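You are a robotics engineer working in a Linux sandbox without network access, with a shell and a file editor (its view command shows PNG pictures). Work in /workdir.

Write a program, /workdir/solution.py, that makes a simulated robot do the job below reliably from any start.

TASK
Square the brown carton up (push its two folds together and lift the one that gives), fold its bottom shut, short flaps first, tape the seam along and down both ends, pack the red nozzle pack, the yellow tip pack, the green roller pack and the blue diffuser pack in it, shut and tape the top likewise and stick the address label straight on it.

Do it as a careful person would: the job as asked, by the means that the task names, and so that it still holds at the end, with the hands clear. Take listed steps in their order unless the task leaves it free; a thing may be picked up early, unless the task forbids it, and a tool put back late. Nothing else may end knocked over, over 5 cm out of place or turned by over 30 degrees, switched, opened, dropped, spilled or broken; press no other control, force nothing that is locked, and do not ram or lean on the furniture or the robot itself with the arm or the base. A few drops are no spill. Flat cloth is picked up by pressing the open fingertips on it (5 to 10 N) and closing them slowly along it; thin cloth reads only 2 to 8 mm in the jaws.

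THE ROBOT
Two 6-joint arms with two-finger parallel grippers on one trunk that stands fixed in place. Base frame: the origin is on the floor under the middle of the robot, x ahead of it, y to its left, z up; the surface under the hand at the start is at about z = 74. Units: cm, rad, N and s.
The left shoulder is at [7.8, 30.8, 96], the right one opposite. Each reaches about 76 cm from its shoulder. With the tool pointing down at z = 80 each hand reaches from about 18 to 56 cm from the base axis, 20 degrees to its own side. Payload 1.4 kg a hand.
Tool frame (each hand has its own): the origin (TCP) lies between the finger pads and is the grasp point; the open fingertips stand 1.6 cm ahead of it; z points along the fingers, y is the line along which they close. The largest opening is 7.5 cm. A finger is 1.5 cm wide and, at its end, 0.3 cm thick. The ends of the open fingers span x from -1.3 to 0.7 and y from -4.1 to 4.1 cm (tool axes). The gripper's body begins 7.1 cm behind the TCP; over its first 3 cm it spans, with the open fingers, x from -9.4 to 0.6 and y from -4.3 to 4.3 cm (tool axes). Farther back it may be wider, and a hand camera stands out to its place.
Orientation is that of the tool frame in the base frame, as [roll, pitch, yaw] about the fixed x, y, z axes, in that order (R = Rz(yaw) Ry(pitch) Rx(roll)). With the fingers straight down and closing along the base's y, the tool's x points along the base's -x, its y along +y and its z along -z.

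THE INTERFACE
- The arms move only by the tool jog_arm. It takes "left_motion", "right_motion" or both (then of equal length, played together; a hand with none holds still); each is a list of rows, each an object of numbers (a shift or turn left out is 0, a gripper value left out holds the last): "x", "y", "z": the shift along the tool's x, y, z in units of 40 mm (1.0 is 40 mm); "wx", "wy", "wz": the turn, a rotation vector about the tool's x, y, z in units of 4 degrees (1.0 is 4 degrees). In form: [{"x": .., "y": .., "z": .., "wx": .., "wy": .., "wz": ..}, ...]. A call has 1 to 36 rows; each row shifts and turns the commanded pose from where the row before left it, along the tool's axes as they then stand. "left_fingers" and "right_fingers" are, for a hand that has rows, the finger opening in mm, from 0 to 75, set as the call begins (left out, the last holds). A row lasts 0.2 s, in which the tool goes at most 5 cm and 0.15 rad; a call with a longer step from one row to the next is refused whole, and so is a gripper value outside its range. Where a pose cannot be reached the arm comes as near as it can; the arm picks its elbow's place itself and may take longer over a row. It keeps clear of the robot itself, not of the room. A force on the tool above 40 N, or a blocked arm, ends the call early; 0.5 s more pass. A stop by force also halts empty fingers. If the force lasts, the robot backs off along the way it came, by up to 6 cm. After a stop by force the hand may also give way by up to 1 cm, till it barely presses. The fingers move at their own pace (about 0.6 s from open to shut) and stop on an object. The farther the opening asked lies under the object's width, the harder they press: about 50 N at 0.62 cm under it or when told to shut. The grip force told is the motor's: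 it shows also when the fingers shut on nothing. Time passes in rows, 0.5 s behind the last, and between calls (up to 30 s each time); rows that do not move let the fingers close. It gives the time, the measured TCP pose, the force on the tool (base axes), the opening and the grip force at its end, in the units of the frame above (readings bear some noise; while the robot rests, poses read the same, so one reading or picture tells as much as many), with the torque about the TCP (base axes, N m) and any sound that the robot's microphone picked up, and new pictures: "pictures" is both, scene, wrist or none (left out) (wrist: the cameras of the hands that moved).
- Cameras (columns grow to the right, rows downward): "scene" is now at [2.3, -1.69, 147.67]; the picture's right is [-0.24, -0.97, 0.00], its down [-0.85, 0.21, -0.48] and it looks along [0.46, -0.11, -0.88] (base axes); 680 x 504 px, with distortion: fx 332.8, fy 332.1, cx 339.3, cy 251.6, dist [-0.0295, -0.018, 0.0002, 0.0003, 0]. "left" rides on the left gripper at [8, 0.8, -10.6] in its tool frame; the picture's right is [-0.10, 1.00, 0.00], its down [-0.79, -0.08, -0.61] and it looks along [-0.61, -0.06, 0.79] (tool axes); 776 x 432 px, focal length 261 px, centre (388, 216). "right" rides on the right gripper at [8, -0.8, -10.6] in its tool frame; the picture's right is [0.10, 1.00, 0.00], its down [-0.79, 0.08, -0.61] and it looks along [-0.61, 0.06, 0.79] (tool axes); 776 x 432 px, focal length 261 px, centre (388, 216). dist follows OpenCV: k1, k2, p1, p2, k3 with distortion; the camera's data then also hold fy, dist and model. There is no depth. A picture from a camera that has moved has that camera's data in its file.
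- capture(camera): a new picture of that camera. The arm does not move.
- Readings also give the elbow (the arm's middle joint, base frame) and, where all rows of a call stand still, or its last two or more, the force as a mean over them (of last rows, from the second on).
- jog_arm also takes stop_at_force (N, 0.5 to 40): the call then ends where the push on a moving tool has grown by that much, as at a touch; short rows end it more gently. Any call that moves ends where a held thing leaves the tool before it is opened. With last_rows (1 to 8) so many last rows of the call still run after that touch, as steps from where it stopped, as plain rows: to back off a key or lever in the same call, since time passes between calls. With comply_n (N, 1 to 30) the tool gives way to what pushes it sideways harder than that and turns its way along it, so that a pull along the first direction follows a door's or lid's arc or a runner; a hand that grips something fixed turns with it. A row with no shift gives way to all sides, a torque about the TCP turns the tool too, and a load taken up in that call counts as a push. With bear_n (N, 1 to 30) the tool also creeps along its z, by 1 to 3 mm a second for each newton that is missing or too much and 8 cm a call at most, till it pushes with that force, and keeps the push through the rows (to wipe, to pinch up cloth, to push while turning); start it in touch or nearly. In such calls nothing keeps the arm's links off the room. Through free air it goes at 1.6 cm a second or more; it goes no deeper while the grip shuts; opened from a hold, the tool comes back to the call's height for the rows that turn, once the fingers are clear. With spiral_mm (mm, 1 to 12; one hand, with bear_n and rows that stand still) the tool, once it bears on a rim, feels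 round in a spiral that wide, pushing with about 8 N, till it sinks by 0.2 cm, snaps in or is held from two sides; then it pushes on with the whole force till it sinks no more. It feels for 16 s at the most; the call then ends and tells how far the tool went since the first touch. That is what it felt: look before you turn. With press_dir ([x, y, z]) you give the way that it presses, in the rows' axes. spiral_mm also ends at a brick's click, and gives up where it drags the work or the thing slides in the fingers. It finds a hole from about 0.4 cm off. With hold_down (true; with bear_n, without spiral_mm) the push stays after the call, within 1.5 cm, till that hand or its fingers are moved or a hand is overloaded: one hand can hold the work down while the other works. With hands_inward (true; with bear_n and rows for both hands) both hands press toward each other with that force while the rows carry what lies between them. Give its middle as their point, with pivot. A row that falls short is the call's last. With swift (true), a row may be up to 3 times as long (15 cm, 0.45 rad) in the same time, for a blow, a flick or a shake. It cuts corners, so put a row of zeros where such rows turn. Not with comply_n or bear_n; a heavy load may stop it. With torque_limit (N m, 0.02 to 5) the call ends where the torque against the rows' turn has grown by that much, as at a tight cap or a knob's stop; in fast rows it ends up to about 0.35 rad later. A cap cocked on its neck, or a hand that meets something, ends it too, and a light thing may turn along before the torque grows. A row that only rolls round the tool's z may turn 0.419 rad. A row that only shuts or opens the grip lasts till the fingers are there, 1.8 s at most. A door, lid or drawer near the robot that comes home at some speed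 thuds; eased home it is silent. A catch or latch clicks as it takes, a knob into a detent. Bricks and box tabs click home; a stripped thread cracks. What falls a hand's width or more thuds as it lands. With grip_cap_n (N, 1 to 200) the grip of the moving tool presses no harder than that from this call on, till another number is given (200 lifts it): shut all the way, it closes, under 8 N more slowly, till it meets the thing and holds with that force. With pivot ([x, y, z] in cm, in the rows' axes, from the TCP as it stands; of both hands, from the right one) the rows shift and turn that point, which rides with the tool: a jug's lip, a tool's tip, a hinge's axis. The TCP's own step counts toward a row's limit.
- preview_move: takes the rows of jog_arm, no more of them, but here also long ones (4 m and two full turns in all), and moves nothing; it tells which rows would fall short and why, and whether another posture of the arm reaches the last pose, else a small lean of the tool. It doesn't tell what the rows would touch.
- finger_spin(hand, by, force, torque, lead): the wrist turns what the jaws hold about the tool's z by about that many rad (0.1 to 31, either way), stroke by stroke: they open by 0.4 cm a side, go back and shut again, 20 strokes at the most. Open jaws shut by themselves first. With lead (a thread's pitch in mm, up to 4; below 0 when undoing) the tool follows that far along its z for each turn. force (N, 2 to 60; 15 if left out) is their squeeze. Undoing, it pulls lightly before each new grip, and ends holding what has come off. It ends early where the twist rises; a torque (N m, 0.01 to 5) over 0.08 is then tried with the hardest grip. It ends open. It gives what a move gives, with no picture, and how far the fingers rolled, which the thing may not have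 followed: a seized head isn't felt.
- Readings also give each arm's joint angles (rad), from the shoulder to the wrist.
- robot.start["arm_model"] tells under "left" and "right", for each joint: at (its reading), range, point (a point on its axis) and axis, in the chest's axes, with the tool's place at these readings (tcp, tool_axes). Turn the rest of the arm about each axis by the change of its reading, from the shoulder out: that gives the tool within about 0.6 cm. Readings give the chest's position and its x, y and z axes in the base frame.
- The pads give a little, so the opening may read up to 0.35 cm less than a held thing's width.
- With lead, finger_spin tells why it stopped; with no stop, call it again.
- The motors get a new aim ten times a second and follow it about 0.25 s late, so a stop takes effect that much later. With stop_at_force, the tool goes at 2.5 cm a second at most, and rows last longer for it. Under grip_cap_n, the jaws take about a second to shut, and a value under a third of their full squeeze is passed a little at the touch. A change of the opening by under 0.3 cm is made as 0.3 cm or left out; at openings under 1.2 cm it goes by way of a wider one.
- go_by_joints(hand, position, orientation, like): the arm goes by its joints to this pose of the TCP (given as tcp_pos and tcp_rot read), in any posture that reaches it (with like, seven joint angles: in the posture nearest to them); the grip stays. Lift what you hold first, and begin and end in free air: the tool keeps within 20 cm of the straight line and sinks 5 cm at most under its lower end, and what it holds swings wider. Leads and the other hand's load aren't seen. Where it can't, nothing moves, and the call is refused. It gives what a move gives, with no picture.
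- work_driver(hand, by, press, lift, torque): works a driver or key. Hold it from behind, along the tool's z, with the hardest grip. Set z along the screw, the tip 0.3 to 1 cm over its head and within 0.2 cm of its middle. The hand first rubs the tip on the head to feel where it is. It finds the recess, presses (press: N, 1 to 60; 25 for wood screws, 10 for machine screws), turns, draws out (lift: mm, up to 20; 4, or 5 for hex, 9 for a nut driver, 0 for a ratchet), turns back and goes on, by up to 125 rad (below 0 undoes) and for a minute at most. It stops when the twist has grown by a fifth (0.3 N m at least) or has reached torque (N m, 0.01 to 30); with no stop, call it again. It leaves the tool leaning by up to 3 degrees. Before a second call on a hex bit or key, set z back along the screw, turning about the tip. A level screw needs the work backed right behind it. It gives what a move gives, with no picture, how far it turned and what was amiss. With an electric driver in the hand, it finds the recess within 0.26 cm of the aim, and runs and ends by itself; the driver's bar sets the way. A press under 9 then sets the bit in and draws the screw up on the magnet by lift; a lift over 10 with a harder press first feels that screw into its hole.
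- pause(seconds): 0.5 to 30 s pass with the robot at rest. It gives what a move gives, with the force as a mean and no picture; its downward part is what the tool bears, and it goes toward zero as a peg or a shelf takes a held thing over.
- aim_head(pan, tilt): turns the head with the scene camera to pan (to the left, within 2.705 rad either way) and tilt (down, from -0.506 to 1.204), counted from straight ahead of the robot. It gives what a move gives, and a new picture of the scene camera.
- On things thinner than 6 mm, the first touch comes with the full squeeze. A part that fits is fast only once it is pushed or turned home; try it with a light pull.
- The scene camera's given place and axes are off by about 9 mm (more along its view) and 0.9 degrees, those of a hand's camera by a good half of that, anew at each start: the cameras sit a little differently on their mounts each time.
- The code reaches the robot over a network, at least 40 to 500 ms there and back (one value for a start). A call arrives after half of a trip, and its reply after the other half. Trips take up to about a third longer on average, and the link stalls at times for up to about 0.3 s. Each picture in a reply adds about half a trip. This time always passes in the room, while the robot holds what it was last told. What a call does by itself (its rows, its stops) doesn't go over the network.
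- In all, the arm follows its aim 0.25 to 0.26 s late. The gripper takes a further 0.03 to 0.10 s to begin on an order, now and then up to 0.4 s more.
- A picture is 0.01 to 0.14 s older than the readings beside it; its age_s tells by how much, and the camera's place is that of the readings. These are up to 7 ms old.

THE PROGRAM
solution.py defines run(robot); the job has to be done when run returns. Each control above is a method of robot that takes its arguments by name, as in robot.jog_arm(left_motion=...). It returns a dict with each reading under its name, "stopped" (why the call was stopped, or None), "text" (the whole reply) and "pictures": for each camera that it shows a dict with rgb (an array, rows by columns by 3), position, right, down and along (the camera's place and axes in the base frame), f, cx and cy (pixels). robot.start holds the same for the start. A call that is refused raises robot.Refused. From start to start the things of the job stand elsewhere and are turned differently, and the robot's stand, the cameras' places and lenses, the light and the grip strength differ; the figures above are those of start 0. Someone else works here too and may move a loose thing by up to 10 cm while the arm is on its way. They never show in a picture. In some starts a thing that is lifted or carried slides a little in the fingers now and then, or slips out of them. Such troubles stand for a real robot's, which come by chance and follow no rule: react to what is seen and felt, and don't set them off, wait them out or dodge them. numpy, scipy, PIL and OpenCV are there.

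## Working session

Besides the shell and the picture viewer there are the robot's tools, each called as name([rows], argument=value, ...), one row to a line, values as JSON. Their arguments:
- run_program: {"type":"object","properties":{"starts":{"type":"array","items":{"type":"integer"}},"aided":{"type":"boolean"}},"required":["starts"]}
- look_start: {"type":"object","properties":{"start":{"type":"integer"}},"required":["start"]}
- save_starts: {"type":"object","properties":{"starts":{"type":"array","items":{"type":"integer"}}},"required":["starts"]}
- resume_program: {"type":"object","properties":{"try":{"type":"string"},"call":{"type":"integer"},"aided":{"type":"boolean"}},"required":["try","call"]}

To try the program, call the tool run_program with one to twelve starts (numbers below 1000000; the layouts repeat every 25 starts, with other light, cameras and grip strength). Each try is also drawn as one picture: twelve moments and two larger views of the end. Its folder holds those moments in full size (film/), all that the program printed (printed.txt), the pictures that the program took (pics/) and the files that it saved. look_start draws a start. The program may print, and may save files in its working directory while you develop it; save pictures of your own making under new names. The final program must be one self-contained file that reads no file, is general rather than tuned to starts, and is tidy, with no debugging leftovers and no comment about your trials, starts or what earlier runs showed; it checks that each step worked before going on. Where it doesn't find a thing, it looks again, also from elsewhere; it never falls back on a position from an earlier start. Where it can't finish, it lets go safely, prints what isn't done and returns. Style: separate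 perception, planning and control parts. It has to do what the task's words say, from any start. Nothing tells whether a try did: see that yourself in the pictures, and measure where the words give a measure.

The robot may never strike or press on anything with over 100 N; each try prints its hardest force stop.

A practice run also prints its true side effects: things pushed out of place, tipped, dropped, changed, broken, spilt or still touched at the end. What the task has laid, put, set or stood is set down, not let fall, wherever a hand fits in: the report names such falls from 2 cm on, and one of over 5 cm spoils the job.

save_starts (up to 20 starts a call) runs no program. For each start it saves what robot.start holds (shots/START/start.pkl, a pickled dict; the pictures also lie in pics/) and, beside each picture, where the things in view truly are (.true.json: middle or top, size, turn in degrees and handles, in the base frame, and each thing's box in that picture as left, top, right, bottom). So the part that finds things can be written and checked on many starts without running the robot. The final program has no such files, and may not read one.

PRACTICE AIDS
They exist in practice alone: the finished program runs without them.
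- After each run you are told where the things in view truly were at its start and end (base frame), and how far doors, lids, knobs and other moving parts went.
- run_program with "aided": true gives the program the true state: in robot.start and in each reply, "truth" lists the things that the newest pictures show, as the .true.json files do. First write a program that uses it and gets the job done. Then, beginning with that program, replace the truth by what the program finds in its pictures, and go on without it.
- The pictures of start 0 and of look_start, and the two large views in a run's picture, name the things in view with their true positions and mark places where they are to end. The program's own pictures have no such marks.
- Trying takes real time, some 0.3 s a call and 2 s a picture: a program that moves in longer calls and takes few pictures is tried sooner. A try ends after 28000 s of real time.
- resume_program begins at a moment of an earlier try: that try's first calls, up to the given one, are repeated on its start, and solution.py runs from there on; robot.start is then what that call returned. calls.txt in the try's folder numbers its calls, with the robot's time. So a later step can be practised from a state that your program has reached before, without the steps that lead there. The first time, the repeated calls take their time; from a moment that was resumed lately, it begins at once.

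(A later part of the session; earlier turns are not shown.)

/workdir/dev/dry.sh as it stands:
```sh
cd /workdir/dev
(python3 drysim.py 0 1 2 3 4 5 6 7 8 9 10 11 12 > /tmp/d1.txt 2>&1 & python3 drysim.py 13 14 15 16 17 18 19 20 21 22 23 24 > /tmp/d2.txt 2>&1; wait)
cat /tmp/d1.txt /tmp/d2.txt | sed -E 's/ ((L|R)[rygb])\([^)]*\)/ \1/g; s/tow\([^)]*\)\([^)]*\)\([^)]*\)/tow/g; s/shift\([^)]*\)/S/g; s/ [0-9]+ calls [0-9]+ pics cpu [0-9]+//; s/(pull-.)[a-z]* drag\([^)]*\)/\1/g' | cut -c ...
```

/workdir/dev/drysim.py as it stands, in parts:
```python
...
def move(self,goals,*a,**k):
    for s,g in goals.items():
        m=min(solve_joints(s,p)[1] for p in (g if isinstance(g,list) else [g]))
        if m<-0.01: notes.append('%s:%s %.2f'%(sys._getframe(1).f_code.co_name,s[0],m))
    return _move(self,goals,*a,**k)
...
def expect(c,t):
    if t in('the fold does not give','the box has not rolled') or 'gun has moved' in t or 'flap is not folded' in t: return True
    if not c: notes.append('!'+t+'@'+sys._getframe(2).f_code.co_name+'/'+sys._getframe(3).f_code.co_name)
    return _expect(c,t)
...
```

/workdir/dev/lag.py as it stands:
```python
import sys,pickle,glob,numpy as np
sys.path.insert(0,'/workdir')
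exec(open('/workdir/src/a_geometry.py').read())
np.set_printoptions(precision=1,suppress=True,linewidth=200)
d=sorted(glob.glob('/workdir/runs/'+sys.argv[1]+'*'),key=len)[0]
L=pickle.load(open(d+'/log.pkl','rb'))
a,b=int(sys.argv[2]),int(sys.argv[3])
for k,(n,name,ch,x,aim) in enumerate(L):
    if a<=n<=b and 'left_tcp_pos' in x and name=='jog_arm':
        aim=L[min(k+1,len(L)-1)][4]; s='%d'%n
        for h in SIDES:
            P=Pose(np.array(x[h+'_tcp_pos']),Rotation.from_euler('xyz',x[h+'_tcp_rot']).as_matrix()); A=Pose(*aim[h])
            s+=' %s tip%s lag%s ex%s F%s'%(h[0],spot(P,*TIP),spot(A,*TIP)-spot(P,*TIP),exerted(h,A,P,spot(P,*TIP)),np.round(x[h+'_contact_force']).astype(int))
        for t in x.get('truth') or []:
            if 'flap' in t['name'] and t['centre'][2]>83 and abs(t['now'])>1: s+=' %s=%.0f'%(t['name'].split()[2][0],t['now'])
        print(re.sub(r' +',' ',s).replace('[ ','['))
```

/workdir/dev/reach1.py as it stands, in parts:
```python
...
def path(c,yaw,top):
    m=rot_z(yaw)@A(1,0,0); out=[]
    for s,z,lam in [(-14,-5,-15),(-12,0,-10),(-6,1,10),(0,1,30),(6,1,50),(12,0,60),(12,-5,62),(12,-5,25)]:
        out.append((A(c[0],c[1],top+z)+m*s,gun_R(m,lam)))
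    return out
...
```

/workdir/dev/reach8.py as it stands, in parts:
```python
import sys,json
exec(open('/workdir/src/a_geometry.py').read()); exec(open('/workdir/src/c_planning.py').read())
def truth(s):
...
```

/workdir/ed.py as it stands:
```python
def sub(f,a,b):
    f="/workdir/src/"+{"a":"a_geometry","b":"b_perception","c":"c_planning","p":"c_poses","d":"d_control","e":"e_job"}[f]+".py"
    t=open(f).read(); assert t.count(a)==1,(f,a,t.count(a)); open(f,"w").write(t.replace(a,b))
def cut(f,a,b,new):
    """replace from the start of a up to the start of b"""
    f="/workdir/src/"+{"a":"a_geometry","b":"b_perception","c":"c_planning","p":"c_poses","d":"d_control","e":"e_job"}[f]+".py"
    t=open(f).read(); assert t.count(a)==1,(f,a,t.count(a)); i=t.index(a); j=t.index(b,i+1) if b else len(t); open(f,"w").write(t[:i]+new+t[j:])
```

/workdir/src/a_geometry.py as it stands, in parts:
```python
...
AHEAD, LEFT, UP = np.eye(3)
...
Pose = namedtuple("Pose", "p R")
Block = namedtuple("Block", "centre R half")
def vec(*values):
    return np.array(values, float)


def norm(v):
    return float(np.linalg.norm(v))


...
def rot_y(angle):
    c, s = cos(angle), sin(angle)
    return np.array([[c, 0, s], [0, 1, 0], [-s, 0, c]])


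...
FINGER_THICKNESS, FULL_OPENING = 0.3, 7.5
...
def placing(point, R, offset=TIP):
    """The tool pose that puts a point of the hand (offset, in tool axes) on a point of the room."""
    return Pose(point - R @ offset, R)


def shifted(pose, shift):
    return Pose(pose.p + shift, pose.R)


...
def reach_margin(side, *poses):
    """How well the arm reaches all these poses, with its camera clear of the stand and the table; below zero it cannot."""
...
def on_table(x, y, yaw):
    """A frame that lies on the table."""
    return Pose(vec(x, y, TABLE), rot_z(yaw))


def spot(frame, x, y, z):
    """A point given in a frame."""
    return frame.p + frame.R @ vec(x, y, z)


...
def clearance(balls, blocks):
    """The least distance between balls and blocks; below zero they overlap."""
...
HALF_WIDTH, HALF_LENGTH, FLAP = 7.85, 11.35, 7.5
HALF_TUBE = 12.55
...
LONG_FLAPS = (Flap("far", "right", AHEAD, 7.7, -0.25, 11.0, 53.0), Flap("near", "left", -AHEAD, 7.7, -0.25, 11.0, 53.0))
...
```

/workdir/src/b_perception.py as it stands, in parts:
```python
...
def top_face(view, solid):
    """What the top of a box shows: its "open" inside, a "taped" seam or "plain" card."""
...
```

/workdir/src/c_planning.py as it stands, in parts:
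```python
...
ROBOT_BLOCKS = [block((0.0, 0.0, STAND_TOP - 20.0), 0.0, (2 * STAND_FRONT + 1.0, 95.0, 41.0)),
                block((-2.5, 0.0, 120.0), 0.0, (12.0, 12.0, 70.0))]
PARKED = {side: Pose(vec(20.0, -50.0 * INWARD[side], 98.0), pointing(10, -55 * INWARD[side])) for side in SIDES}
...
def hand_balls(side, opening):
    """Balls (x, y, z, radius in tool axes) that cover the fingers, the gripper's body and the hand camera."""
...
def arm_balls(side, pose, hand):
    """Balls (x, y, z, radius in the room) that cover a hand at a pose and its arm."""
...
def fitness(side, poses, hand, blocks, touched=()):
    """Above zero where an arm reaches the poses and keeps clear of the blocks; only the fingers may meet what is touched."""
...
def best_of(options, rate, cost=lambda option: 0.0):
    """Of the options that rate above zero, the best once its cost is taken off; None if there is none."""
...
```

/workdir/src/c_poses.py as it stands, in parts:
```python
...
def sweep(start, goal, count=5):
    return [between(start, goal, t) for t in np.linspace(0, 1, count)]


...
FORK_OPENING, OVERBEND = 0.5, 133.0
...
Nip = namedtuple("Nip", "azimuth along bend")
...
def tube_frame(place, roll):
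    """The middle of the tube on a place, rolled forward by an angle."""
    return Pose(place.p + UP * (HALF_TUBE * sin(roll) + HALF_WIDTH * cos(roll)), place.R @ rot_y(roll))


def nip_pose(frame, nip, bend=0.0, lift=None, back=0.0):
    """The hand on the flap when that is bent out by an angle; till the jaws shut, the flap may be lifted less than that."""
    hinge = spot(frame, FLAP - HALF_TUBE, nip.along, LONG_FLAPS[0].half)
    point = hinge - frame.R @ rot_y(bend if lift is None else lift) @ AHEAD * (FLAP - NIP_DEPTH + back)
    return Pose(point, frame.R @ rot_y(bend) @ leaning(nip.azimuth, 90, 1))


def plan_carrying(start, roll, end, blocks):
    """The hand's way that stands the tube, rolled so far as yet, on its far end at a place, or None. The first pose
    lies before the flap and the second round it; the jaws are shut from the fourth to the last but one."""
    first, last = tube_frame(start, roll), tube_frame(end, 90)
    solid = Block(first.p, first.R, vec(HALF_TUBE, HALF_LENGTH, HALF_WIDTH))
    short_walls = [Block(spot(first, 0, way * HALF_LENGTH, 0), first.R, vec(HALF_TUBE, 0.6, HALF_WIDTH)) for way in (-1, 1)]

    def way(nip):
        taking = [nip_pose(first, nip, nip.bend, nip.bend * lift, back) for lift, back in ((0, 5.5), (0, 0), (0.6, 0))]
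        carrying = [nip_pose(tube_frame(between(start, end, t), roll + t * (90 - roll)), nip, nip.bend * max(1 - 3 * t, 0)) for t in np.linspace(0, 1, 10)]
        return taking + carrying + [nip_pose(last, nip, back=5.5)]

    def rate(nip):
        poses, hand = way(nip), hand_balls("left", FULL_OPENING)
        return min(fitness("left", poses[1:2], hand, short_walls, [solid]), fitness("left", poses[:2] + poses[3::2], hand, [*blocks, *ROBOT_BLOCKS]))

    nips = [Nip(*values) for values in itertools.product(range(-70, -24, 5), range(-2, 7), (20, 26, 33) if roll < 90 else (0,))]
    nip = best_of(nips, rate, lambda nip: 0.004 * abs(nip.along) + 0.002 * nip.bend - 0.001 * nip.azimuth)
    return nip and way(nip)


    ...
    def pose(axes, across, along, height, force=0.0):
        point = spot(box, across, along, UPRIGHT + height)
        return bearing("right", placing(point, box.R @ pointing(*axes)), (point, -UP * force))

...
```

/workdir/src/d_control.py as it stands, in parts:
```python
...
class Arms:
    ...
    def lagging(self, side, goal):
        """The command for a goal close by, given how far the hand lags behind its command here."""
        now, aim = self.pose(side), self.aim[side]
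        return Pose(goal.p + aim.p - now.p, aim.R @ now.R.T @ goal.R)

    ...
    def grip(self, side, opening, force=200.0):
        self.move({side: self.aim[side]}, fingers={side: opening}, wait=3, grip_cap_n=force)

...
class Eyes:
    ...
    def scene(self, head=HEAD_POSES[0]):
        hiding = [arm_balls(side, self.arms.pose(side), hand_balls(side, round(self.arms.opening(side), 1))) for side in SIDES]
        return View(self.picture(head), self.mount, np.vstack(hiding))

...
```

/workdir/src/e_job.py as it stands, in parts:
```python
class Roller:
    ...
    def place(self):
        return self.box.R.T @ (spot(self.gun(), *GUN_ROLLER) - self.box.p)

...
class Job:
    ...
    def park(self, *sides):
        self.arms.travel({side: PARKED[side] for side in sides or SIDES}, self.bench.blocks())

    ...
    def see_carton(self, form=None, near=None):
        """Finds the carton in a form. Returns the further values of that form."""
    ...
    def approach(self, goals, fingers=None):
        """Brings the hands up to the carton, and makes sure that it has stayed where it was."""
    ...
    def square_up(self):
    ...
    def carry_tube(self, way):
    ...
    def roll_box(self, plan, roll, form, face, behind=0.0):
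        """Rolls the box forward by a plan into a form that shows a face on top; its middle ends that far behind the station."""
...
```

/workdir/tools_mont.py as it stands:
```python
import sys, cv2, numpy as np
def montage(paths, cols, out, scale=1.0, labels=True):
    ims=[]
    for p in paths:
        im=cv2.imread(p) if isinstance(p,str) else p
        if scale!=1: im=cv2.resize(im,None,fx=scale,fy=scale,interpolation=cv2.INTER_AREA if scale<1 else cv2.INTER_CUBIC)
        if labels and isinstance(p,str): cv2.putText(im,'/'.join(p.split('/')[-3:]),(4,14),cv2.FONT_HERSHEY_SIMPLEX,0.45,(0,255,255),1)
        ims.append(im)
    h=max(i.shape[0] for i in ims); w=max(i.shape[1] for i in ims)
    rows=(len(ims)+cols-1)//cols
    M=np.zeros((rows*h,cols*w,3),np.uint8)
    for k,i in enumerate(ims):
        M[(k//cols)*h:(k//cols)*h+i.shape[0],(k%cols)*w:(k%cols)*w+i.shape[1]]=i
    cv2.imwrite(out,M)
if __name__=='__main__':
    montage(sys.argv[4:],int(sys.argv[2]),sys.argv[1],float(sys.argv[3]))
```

View /workdir/runs/090_start7/film.png

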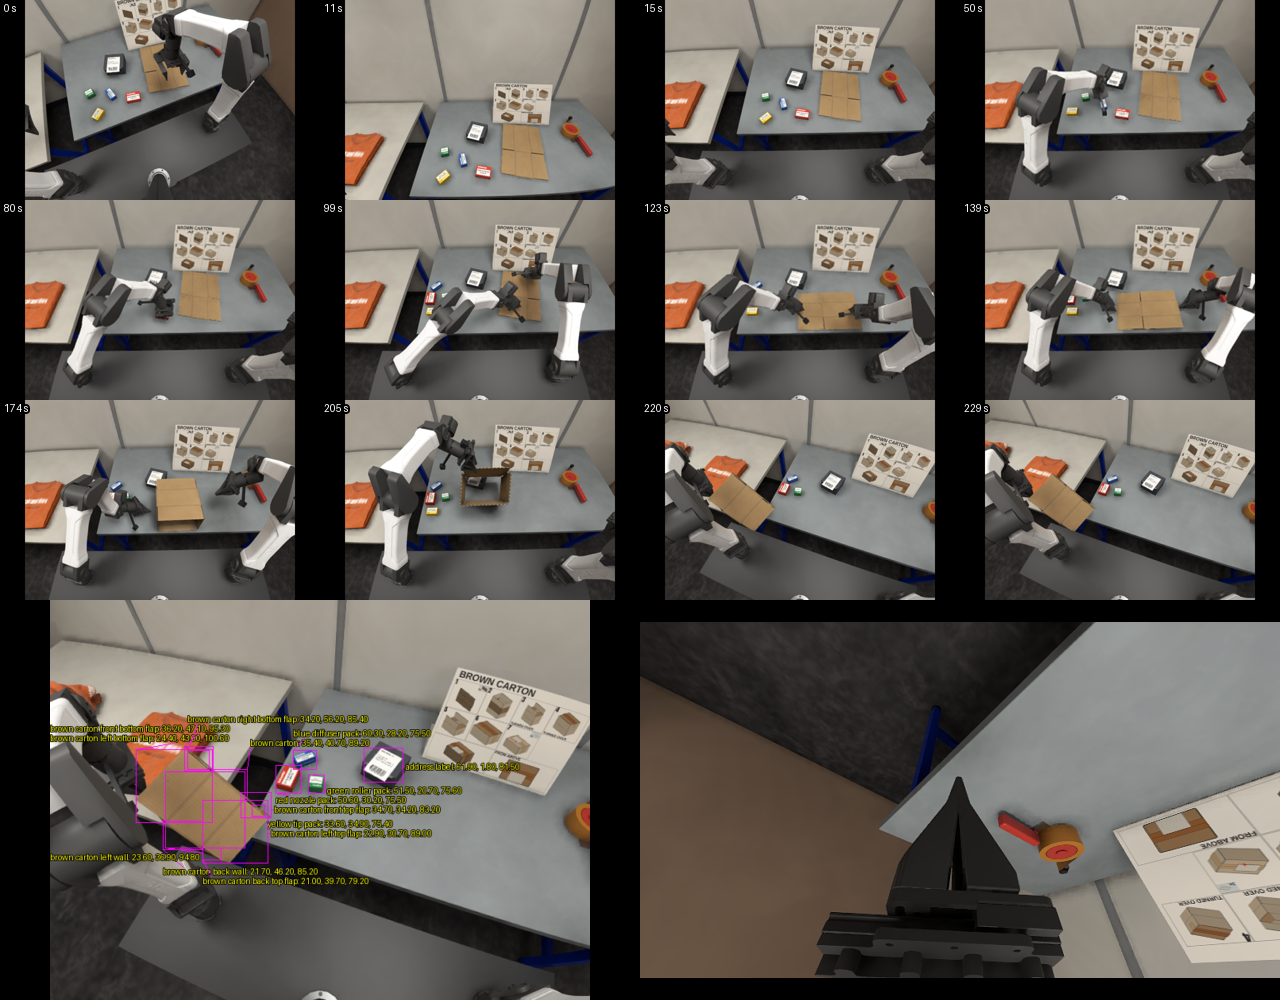

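```bash
cd /workdir; python3 - <<'E'
from ed import sub,cut
cut('p','def tube_frame(place','def nip_pose','''def tube_frame(place, roll):
    """The middle of the tube, rolled so far about the edge over which it comes to stand on a place."""
    R = place.R @ rot_y(roll)
    return Pose(spot(place, -HALF_WIDTH, 0, 0) + R @ vec(-HALF_TUBE, 0, HALF_WIDTH), R)


''')
cut('p','def plan_carrying(start','# --- Squeezing the box between two fingertips','''def plan_carrying(start, end, lying, blocks):
    """The left hand's way that stands the tube on a place, or None; a tube that lies is drawn near while it is low and then
    tipped up. The first pose is before the flap and the second round it; the jaws are shut from the fourth to the last but one."""
    if lying:
        drawn = sweep(Pose(spot(start, HALF_TUBE + HALF_WIDTH, 0, 0), start.R), end)
        frames = [tube_frame(drawn[min(roll // 10, 4)], roll) for roll in range(0, 91, 10)]
    else:
        frames = [shifted(tube_frame(place, 90), UP * height) for place, height in zip(sweep(start, end), (0, 1, 1, 1, 0))]
    solid = Block(*frames[0], vec(HALF_TUBE, HALF_LENGTH, HALF_WIDTH))
    short_walls = [Block(spot(frames[0], 0, way * HALF_LENGTH, 0), frames[0].R, vec(HALF_TUBE, 0.3, HALF_WIDTH)) for way in (-1, 1)]

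    def way(nip):
        taking = [nip_pose(frames[0], nip, nip.bend, nip.bend * lift, back) for lift, back in ((0, 5.5), (0, 0), (0.5, 0))]
        carrying = [shifted(nip_pose(frame, nip, nip.bend * max(1 - k / 3, 0)), -0.4 * UP) for k, frame in enumerate(frames)]
        return taking + carrying + [placing(*nip_pose(frames[-1], nip, back=5.5), 4.0 * UP)]

    def rate(nip):
        poses, hand = way(nip), hand_balls("left", FULL_OPENING)
        return min(0.5 * fitness("left", poses[1:2], hand * vec(1, 1, 1, 1.4), short_walls, [solid]) + 0.05,
                   fitness("left", poses[:2] + poses[3:], hand, [*blocks, *ROBOT_BLOCKS]))

    nips = [Nip(*values) for values in itertools.product(range(-80, -24, 5), range(2, 8), (18, 24, 30) if lying else (0,))]
    nip = best_of(nips, rate, lambda nip: 0.002 * nip.along + 0.001 * nip.bend - 0.0005 * nip.azimuth)
    return nip and way(nip)


''')
sub('e','plan_carrying(bench.carton, 90, goal, bench','plan_carrying(bench.carton, goal, False, bench')
sub('e','plan_carrying(bench.carton, 0, self.station, bench','plan_carrying(bench.carton, self.station, True, bench')
sub('e','''            arms.grip("left", 5.0)
        arms.move({"left": way[-1]}, step=1.6)''','''            arms.grip("left", FULL_OPENING)
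            arms.move({"left": shifted(arms.pose("left"), way[-1].p - way[-2].p)}, step=1.6)''')
E
cat > dev/t_pinch.py <<'E'
import sys; sys.path.insert(0,'/workdir')
exec(open('/workdir/src/a_geometry.py').read()+open('/workdir/src/b_perception.py').read()+open('/workdir/src/c_planning.py').read()+open('/workdir/src/c_poses.py').read().replace('    return nip and way(nip)','    print(nip, nip and round(rate(nip),2), end=" "); return nip and way(nip)'))
np.set_printoptions(precision=1,suppress=True,linewidth=220)
import time
for lying,starts in ((True,[(36,-8,5),(44,-10,0),(50,-15,-10),(52,-20,15)]),(False,[(48,-3,0),(52,-5,0),(56,-5,10),(40,-8,-15),(44,4,20)])):
  for e in ((44,-3),(40,-3),(48,-3)):
    for s in starts:
        t=time.time(); print(lying,e,s,end=' '); w=plan_carrying(on_table(*s),on_table(*e,0),lying,[]); print(w and np.array([reach_margin('left',p)*100 for p in w]).round(), round(time.time()-t,1))
E
python3 dev/t_pinch.py
```

```text
True (44, -3) (36, -8, 5) None None None 0.2
True (44, -3) (44, -10, 0) Nip(azimuth=-60, along=2, bend=24) 0.09 [24. 31. 36. 39. 46. 42. 39. 47. 70. 94. 81. 70. 37. 10.] 0.4
True (44, -3) (50, -15, -10) Nip(azimuth=-60, along=2, bend=24) 0.09 [38. 50. 54. 57. 64. 56. 46. 47. 70. 94. 81. 70. 37. 10.] 0.5
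True (44, -3) (52, -20, 15) Nip(azimuth=-60, along=2, bend=24) 0.09 [72. 74. 77. 79. 73. 70. 51. 47. 70. 94. 81. 70. 37. 10.] 0.5
True (40, -3) (36, -8, 5) None None None 0.2
True (40, -3) (44, -10, 0) Nip(azimuth=-50, along=3, bend=24) 0.12 [ 40.  43.  49.  52.  48.  43.  41.  50.  70.  93. 102.  88.  47.  15.] 0.5
True (40, -3) (50, -15, -10) Nip(azimuth=-50, along=3, bend=18) 0.12 [ 32.  42.  45.  47.  61.  52.  46.  50.  70.  93. 102.  88.  47.  15.] 0.5
True (40, -3) (52, -20, 15) Nip(azimuth=-50, along=3, bend=18) 0.12 [ 77.  77.  79.  80.  78.  71.  53.  50.  70.  93. 102.  88.  47.  15.] 0.5
True (48, -3) (36, -8, 5) None None None 0.2
True (48, -3) (44, -10, 0) Nip(azimuth=-70, along=2, bend=30) 0.03 [19. 28. 34. 39. 48. 44. 41. 49. 73. 69. 59. 51. 28.  6.] 0.3
True (48, -3) (50, -15, -10) Nip(azimuth=-70, along=6, bend=18) 0.03 [13. 28. 31. 33. 43. 48. 40. 42. 67. 60. 52. 45. 30.  3.] 0.4
True (48, -3) (52, -20, 15) Nip(azimuth=-70, along=6, bend=18) 0.03 [37. 40. 43. 44. 44. 53. 40. 42. 67. 60. 52. 45. 30.  3.] 0.4
False (44, -3) (48, -3, 0) Nip(azimuth=-70, along=2, bend=0) 0.01 [10. 27. 27. 28. 33. 41. 45. 46. 36.] 0.1
False (44, -3) (52, -5, 0) Nip(azimuth=-80, along=6, bend=0) 0.02 [ 8. 22. 22. 23. 26. 26. 26. 26. 20.] 0.1
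False (44, -3) (56, -5, 10) Nip(azimuth=-80, along=6, bend=0) 0.02 [19. 32. 32. 33. 36. 33. 29. 26. 20.] 0.1
False (44, -3) (40, -8, -15) Nip(azimuth=-70, along=2, bend=0) 0.01 [ 5. 23. 23. 25. 31. 41. 44. 46. 36.] 0.1
False (44, -3) (44, 4, 20) Nip(azimuth=-60, along=2, bend=0) 0.06 [73. 73. 73. 73. 70. 67. 52. 37. 10.] 0.1
False (40, -3) (48, -3, 0) Nip(azimuth=-70, along=2, bend=0) 0.01 [10. 27. 27. 28. 41. 46. 47. 48. 42.] 0.1
False (40, -3) (52, -5, 0) Nip(azimuth=-80, along=6, bend=0) 0.02 [ 8. 22. 22. 23. 27. 27. 28. 28. 21.] 0.1
False (40, -3) (56, -5, 10) Nip(azimuth=-80, along=6, bend=0) 0.02 [19. 32. 32. 33. 37. 34. 31. 28. 21.] 0.1
False (40, -3) (40, -8, -15) Nip(azimuth=-70, along=2, bend=0) 0.01 [ 5. 23. 23. 25. 39. 43. 45. 48. 42.] 0.1
False (40, -3) (44, 4, 20) Nip(azimuth=-50, along=3, bend=0) 0.12 [57. 82. 82. 84. 72. 63. 54. 47. 15.] 0.1
False (48, -3) (48, -3, 0) Nip(azimuth=-70, along=2, bend=0) 0.01 [10. 27. 27. 28. 26. 26. 26. 28.  6.] 0.1
False (48, -3) (52, -5, 0) Nip(azimuth=-80, along=6, bend=0) 0.02 [ 8. 22. 22. 23. 26. 26. 25. 25. 19.] 0.1
False (48, -3) (56, -5, 10) Nip(azimuth=-80, along=6, bend=0) 0.02 [19. 32. 32. 33. 36. 32. 28. 25. 19.] 0.1
False (48, -3) (40, -8, -15) Nip(azimuth=-70, along=2, bend=0) 0.01 [ 5. 23. 23. 25. 24. 25. 25. 28.  6.] 0.1
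False (48, -3) (44, 4, 20) Nip(azimuth=-70, along=2, bend=0) 0.01 [61. 61. 61. 61. 56. 52. 48. 28.  6.] 0.1
```

```bash
cd /workdir; cat > dev/t_p2.py <<'E'
import sys; sys.path.insert(0,'/workdir')
exec(open('/workdir/src/a_geometry.py').read()+open('/workdir/src/b_perception.py').read()+open('/workdir/src/c_planning.py').read()+open('/workdir/src/c_poses.py').read())
f=tube_frame(on_table(44+20.4,-10,0),0)
solid = Block(*f, vec(HALF_TUBE, HALF_LENGTH, HALF_WIDTH))
sw = [Block(spot(f, 0, way * HALF_LENGTH, 0), f.R, vec(HALF_TUBE, 0.3, HALF_WIDTH)) for way in (-1, 1)]
h=hand_balls('left',7.5); nf=(h[:,3]==0).sum()
for az in (-50,-55,-60,-65):
  for bend in (20,30):
    out=[]
    for along in (1,3,5,7):
        B=arm_balls('left',nip_pose(f,Nip(az,along,bend),bend,0),h)
        out.append('%d: fin %.1f body %.1f cam %.1f'%(along,clearance(B[:nf],sw),clearance(B[nf:nf+15],[solid]),clearance(B[nf+15:nf+18],[solid])))
    print(az,bend,' | '.join(out), 'end reach',[round(reach_margin('left',nip_pose(tube_frame(on_table(x,-3,0),r),Nip(az,4,0),b)),2) for x,r,b in ((44,90,0),(44,90,-10),(44,80,0),(42,90,0))])
E
python3 dev/t_p2.py; python3 dev/lag.py 090_start2 73 78 | cut -c1-200
```

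```text
-50 20 1: fin 5.1 body 2.5 cam 1.6 | 3: fin 3.6 body 2.5 cam 3.0 | 5: fin 2.4 body 2.5 cam 4.4 | 7: fin 1.2 body 2.8 cam 6.0 end reach [0.19, 0.52, 0.65, 0.33]
-50 30 1: fin 5.3 body 2.7 cam 1.7 | 3: fin 3.8 body 2.7 cam 3.3 | 5: fin 2.7 body 2.7 cam 4.6 | 7: fin 1.6 body 3.0 cam 6.1 end reach [0.19, 0.52, 0.65, 0.33]
-55 20 1: fin 4.5 body 1.9 cam 1.3 | 3: fin 3.0 body 1.9 cam 2.8 | 5: fin 1.9 body 1.9 cam 4.2 | 7: fin 0.8 body 2.6 cam 5.9 end reach [0.28, 0.61, 0.74, 0.43]
-55 30 1: fin 4.7 body 2.2 cam 1.6 | 3: fin 3.3 body 2.2 cam 3.1 | 5: fin 2.2 body 2.2 cam 4.4 | 7: fin 1.3 body 2.8 cam 6.1 end reach [0.28, 0.61, 0.74, 0.43]
-60 20 1: fin 4.0 body 1.4 cam 1.2 | 3: fin 2.4 body 1.4 cam 2.5 | 5: fin 1.4 body 1.4 cam 4.2 | 7: fin 0.5 body 2.4 cam 6.0 end reach [0.38, np.float64(0.65), np.float64(0.67), 0.54]
-60 30 1: fin 4.2 body 1.6 cam 1.4 | 3: fin 2.7 body 1.6 cam 2.7 | 5: fin 1.8 body 1.7 cam 4.3 | 7: fin 1.0 body 2.6 cam 6.1 end reach [0.38, np.float64(0.65), np.float64(0.67), 0.54]
-65 20 1: fin 3.6 body 0.7 cam 0.9 | 3: fin 1.9 body 0.7 cam 2.4 | 5: fin 1.0 body 1.0 cam 4.2 | 7: fin 0.1 body 2.3 cam 6.1 end reach [0.49, np.float64(0.57), np.float64(0.58), np.float64(0.52)]
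-65 30 1: fin 3.8 body 1.0 cam 1.2 | 3: fin 2.2 body 1.0 cam 2.6 | 5: fin 1.4 body 1.2 cam 4.3 | 7: fin 0.6 body 2.5 cam 6.2 end reach [0.49, np.float64(0.57), np.float64(0.58), np.float64(0.52)]
73 l tip[27.9 -9.7 88.6] lag[0.1 0.4 0.6] ex[-4.4 4.8 2.6] F[1 -1 -2] r tip[20.1 -50.4 96.6] lag[0. 0.2 -0.2] ex[0.1 -0.2 -1.6] F[1 0 0]
74 l tip[28. -9.7 89.1] lag[0.1 0.2 0.7] ex[-3.3 3.8 2.1] F[-1 -1 -2] r tip[20.1 -50.4 96.6] lag[0. 0.2 -0.2] ex[0.1 -0.2 -1.6] F[2 0 0]
76 l tip[33.5 -9.7 89.6] lag[0.1 0.3 0.3] ex[-3.1 3.9 2.1] F[-1 2 1] r tip[20.1 -50.4 96.6] lag[0. 0.2 -0.2] ex[0.1 -0.2 -1.6] F[1 -2 0]
77 l tip[33.8 -9.6 90.9] lag[0. 0.2 0.3] ex[-2.8 3.5 1.4] F[1 -1 -1] r tip[20.1 -50.4 96.6] lag[0. 0.2 -0.2] ex[0.1 -0.2 -1.6] F[1 -1 1]
78 l tip[34.1 -9.5 91.9] lag[0. 0.2 0.3] ex[-2.1 2.6 0.8] F[0 0 -1] r tip[20.1 -50.4 96.6] lag[0. 0.2 -0.2] ex[0.1 -0.2 -1.6] F[0 -1 0]
```

```bash
cd /workdir; cat sc.py | head -40; ls runs/090_start2/pics | tail -32 | tr '\n' ' '
```

```text
#!/usr/bin/env python3
# usage: sc.py run cam cols scale x0,y0,x1,y1 [indices...]
import sys,glob,cv2
from tools_mont import montage
d=glob.glob('/workdir/runs/%03d_*'%int(sys.argv[1]))[0]
fs=sorted(glob.glob(d+'/pics/*_%s.png'%sys.argv[2])) if sys.argv[2]!='film' else sorted(glob.glob(d+'/film/*.png'))
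if len(sys.argv)>6: fs=[fs[int(i)] for i in sys.argv[6:]]
ims=[]
for f in fs:
    im=cv2.imread(f)
    if sys.argv[2] in('left','right'): im=cv2.rotate(im,cv2.ROTATE_180)
    if sys.argv[5]!='-':
        x0,y0,x1,y1=map(int,sys.argv[5].split(',')); im=im[y0:y1,x0:x1]
    k=float(sys.argv[4]); im=cv2.resize(im,None,fx=k,fy=k,interpolation=cv2.INTER_CUBIC if k>1 else cv2.INTER_AREA)
    cv2.putText(im,f.split('/')[-1][:-4],(4,14),cv2.FONT_HERSHEY_SIMPLEX,0.45,(0,255,255),1); ims.append(im)
montage(ims,int(sys.argv[3]),'/workdir/v/m.png')
128_scene.json 128_scene.png 129_scene.json 129_scene.png 130_scene.json 130_scene.png 134_scene.json 134_scene.png 137_scene.json 137_scene.png 138_scene.json 138_scene.png 139_scene.json 139_scene.png 140_scene.json 140_scene.png 141_scene.json 141_scene.png 144_scene.json 144_scene.png 147_scene.json 147_scene.png 148_scene.json 148_scene.png 149_scene.json 149_scene.png 150_scene.json 150_scene.png 151_scene.json 151_scene.png 154_scene.json 154_scene.png 
```

```bash
cd /workdir; python3 - <<'E'
from ed import sub,cut
cut('p','# --- Carrying the open tube, which','def tube_frame','''# --- Carrying the open tube, which a squeeze would shear, by one of its long bottom flaps ---

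# How the left hand nips a flap: from where, how far left of its middle, how far it bends the flap out at first, and
# whether it is the flap that lies on top and then stands at the back (1) or the other one (-1).
Nip = namedtuple("Nip", "azimuth along bend wall")
NIP_DEPTH = 2.3
LYING_NIPS = [Nip(*values, 1) for values in itertools.product(range(-70, -34, 5), (3.5, 4.5), (20, 26, 32))]
STANDING_NIPS = [Nip(*values, 0, -1) for values in itertools.product(range(-50, 11, 10), (0, 3))]


''')
sub('p','nip.along, LONG_FLAPS[0].half)','nip.along, nip.wall * LONG_FLAPS[0].half)')
sub('p','[placing(*nip_pose(frames[-1], nip, back=5.5), 4.0 * UP)]','[placing(*nip_pose(frames[-1], nip, -12, 0, 5.5), 3.0 * UP)]')
cut('p','''        return min(0.5 * fitness("left", poses[1:2], hand * vec(1, 1, 1, 1.4)''','# --- Squeezing the box','''        return min(0.5 * fitness("left", poses[1:2], hand * vec(1, 1, 1, 1.5), short_walls, [solid]) + 0.075,
                   fitness("left", poses[:2] + poses[3:], hand, [*blocks, *ROBOT_BLOCKS]))

    nip = best_of(LYING_NIPS if lying else STANDING_NIPS, rate, lambda nip: 0.001 * (nip.along + nip.bend - nip.azimuth))
    return nip and way(nip)


''')
sub('e','''arms.move({"left": shifted(arms.pose("left"), way[-1].p - way[-2].p)}, step=1.6)''','''arms.move({"left": [shifted(arms.pose("left"), way[-1].p - way[-2].p), way[-1]][done]}, step=1.6)''')
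cut('e','    def carry_tube(self','    def squeeze_along','''    def carry_tube(self, way):
        arms = self.arms
        self.approach({"left": way[0]}, {"left": FULL_OPENING})
        entered, lifted, nipped = (arms.lagging("left", pose) for pose in way[1:4])
        arms.move({"left": entered}, step=1.2)
        arms.move({"left": lifted}, fingers={"left": 2.5})
        try:
            arms.move({"left": nipped}, fingers={"left": 0.0}, wait=3, grip_cap_n=200.0)
            arms.move({"left": way[4:-1]}, step=1.2)
        finally:
            arms.grip("left", FULL_OPENING)
        arms.move({"left": way[-1]}, step=1.6)

''')
sub('e','''        self.square_up()
        self.roll_box(lambda''','''        self.square_up()
        self.park("right")
        self.roll_box(lambda''')
sub('e','''            expect(top_face(self.eyes.scene(), bench.solid()) == face, "the box has not rolled")''','''            expect(top_face(self.eyes.scene(), bench.solid()) == face and min(angles, default=0) > -22.0, "the box has not rolled")''')
sub('e','''            self.see_carton(form, shifted(self.station, -AHEAD * behind))''','''            angles = self.see_carton(form, shifted(self.station, -AHEAD * behind))''')
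E
python3 dev/t_pinch.py | cut -c1-150
```

```text
True (44, -3) (36, -8, 5) None None None 0.1
True (44, -3) (44, -10, 0) Nip(azimuth=-50, along=3.5, bend=26, wall=1) 0.15 [ 44.  48.  54.  55.  49.  45.  43.  53.  77. 103.  97.  66.  19.  25.] 0
True (44, -3) (50, -15, -10) Nip(azimuth=-50, along=3.5, bend=20, wall=1) 0.14 [ 36.  46.  50.  52.  64.  55.  49.  53.  77. 103.  97.  66.  19.  25.]
True (44, -3) (52, -20, 15) Nip(azimuth=-50, along=3.5, bend=20, wall=1) 0.14 [ 80.  80.  82.  83.  81.  73.  55.  53.  77. 103.  97.  66.  19.  25.] 
True (40, -3) (36, -8, 5) None None None 0.1
True (40, -3) (44, -10, 0) Nip(azimuth=-35, along=3.5, bend=26, wall=1) 0.15 [ 60.  67.  68.  70.  63.  60.  58.  68.  88. 107.  88.  62.  18.  21.] 0
True (40, -3) (50, -15, -10) Nip(azimuth=-35, along=3.5, bend=20, wall=1) 0.15 [ 53.  60.  64.  66.  72.  65.  61.  68.  88. 107.  88.  62.  18.  21.]
True (40, -3) (52, -20, 15) Nip(azimuth=-35, along=3.5, bend=20, wall=1) 0.15 [ 67.  77.  77.  76.  82.  86.  71.  68.  88. 107.  88.  62.  18.  21.] 
True (48, -3) (36, -8, 5) None None None 0.1
True (48, -3) (44, -10, 0) Nip(azimuth=-60, along=3.5, bend=20, wall=1) 0.08 [11. 19. 23. 26. 42. 40. 41. 52. 78. 86. 74. 56.  8. 15.] 0.1
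True (48, -3) (50, -15, -10) Nip(azimuth=-60, along=3.5, bend=20, wall=1) 0.08 [27. 39. 43. 45. 57. 55. 49. 52. 78. 86. 74. 56.  8. 15.] 0.1
True (48, -3) (52, -20, 15) Nip(azimuth=-60, along=3.5, bend=20, wall=1) 0.08 [62. 63. 66. 67. 66. 68. 52. 52. 78. 86. 74. 56.  8. 15.] 0.1
False (44, -3) (48, -3, 0) Nip(azimuth=-30, along=3, bend=0, wall=-1) 0.15 [23. 48. 48. 49. 48. 50. 52. 58. 48.] 0.0
False (44, -3) (52, -5, 0) Nip(azimuth=-40, along=3, bend=0, wall=-1) 0.14 [17. 42. 42. 43. 54. 66. 70. 78. 67.] 0.0
False (44, -3) (56, -5, 10) Nip(azimuth=-50, along=3, bend=0, wall=-1) 0.14 [31. 54. 54. 56. 70. 87. 86. 84. 86.] 0.0
False (44, -3) (40, -8, -15) Nip(azimuth=-30, along=3, bend=0, wall=-1) 0.15 [23. 47. 47. 48. 47. 50. 52. 58. 48.] 0.0
False (44, -3) (44, 4, 20) Nip(azimuth=-20, along=0, bend=0, wall=-1) 0.15 [23. 47. 47. 49. 42. 39. 35. 35. 24.] 0.0
False (40, -3) (48, -3, 0) Nip(azimuth=-30, along=3, bend=0, wall=-1) 0.15 [23. 48. 48. 49. 50. 55. 58. 65. 52.] 0.0
False (40, -3) (52, -5, 0) Nip(azimuth=-40, along=3, bend=0, wall=-1) 0.14 [17. 42. 42. 43. 60. 71. 76. 85. 71.] 0.0
False (40, -3) (56, -5, 10) Nip(azimuth=-50, along=3, bend=0, wall=-1) 0.14 [31. 54. 54. 56. 77. 89. 88. 88. 90.] 0.0
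False (40, -3) (40, -8, -15) Nip(azimuth=-30, along=3, bend=0, wall=-1) 0.15 [23. 47. 47. 48. 49. 54. 58. 65. 52.] 0.0
False (40, -3) (44, 4, 20) Nip(azimuth=-20, along=0, bend=0, wall=-1) 0.15 [23. 47. 47. 49. 44. 43. 41. 44. 30.] 0.0
False (48, -3) (48, -3, 0) Nip(azimuth=-30, along=3, bend=0, wall=-1) 0.15 [23. 48. 48. 49. 45. 45. 45. 49. 43.] 0.0
False (48, -3) (52, -5, 0) Nip(azimuth=-40, along=3, bend=0, wall=-1) 0.14 [17. 42. 42. 43. 47. 55. 63. 69. 62.] 0.0
False (48, -3) (56, -5, 10) Nip(azimuth=-50, along=3, bend=0, wall=-1) 0.14 [31. 54. 54. 56. 63. 74. 84. 81. 81.] 0.0
False (48, -3) (40, -8, -15) Nip(azimuth=-30, along=3, bend=0, wall=-1) 0.15 [23. 47. 47. 48. 45. 45. 45. 49. 43.] 0.0
False (48, -3) (44, 4, 20) Nip(azimuth=-20, along=3, bend=0, wall=-1) 0.15 [28. 51. 51. 53. 44. 39. 33. 29. 21.] 0.0
```

```bash
cd /workdir; python3 - <<'E'
from ed import sub,cut
sub('e','''        self.park("right")
        self.roll_box(lambda''','''        self.roll_box(lambda''')
sub('e','self.approach({"left": way[0]}, {"left": FULL_OPENING})','self.approach({"right": PARKED["right"], "left": way[0]}, {"left": FULL_OPENING})')
sub('p','return min(0.05 + swept / 10, fitness("left", left','return min(0.05 + swept / 10, (frame.p[0] - NEAREST_TUBE) / 20, fitness("left", left')
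sub('p','FORK_OPENING, OVERBEND = 0.5, 133.0','FORK_OPENING, OVERBEND, NEAREST_TUBE = 0.5, 133.0, 39.5')
sub('e','''            """Ways to set a pack aside, the roomiest first; last, the right hand brings one within the left hand's reach."""
            for (side, margin), name in itertools.product((("left", 2.8), ("right", 2.8), ("left", 1.3)), names):
''','''            """Ways to set one of them or a neighbour aside, the roomiest first; last, the right hand brings one nearer to the left."""
            beside = [near for near in bench.packs for name in names if 0.0 < norm(bench.packs[near].p - bench.packs[name].p) < 9.5]
            for (side, margin), name in [*itertools.product((("left", 2.8), ("right", 2.8), ("left", 1.3)), names), *itertools.product([("left", 2.8)], beside)]:
''')
E
cat > dev/t_p2.py <<'E'
import sys; sys.path.insert(0,'/workdir')
exec(open('/workdir/src/a_geometry.py').read()+open('/workdir/src/b_perception.py').read()+open('/workdir/src/c_planning.py').read()+open('/workdir/src/c_poses.py').read())
for e in (42,44,47):
  for y,yaw in ((-8,0),(-8,12),(-8,-15),(-20,0),(-20,-20),(2,0)): print(e,y,yaw,[x for x in range(35,44) if plan_carrying(on_table(x,y,yaw),on_table(e,-3,0),True,[])][:1],end='; ')
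E
python3 dev/t_p2.py; (sh dev/dry.sh 170 > v/dry.txt 2>&1 &) ; ./mkdev.py 4
```

```text
42 -8 0 [39]; 42 -8 12 [40]; 42 -8 -15 [36]; 42 -20 0 [39]; 42 -20 -20 [35]; 42 2 0 [39]; 44 -8 0 [39]; 44 -8 12 [40]; 44 -8 -15 [36]; 44 -20 0 [39]; 44 -20 -20 [35]; 44 2 0 [39]; 47 -8 0 [39]; 47 -8 12 [40]; 47 -8 -15 [36]; 47 -20 0 [39]; 47 -20 -20 [35]; 47 2 0 []; 
```

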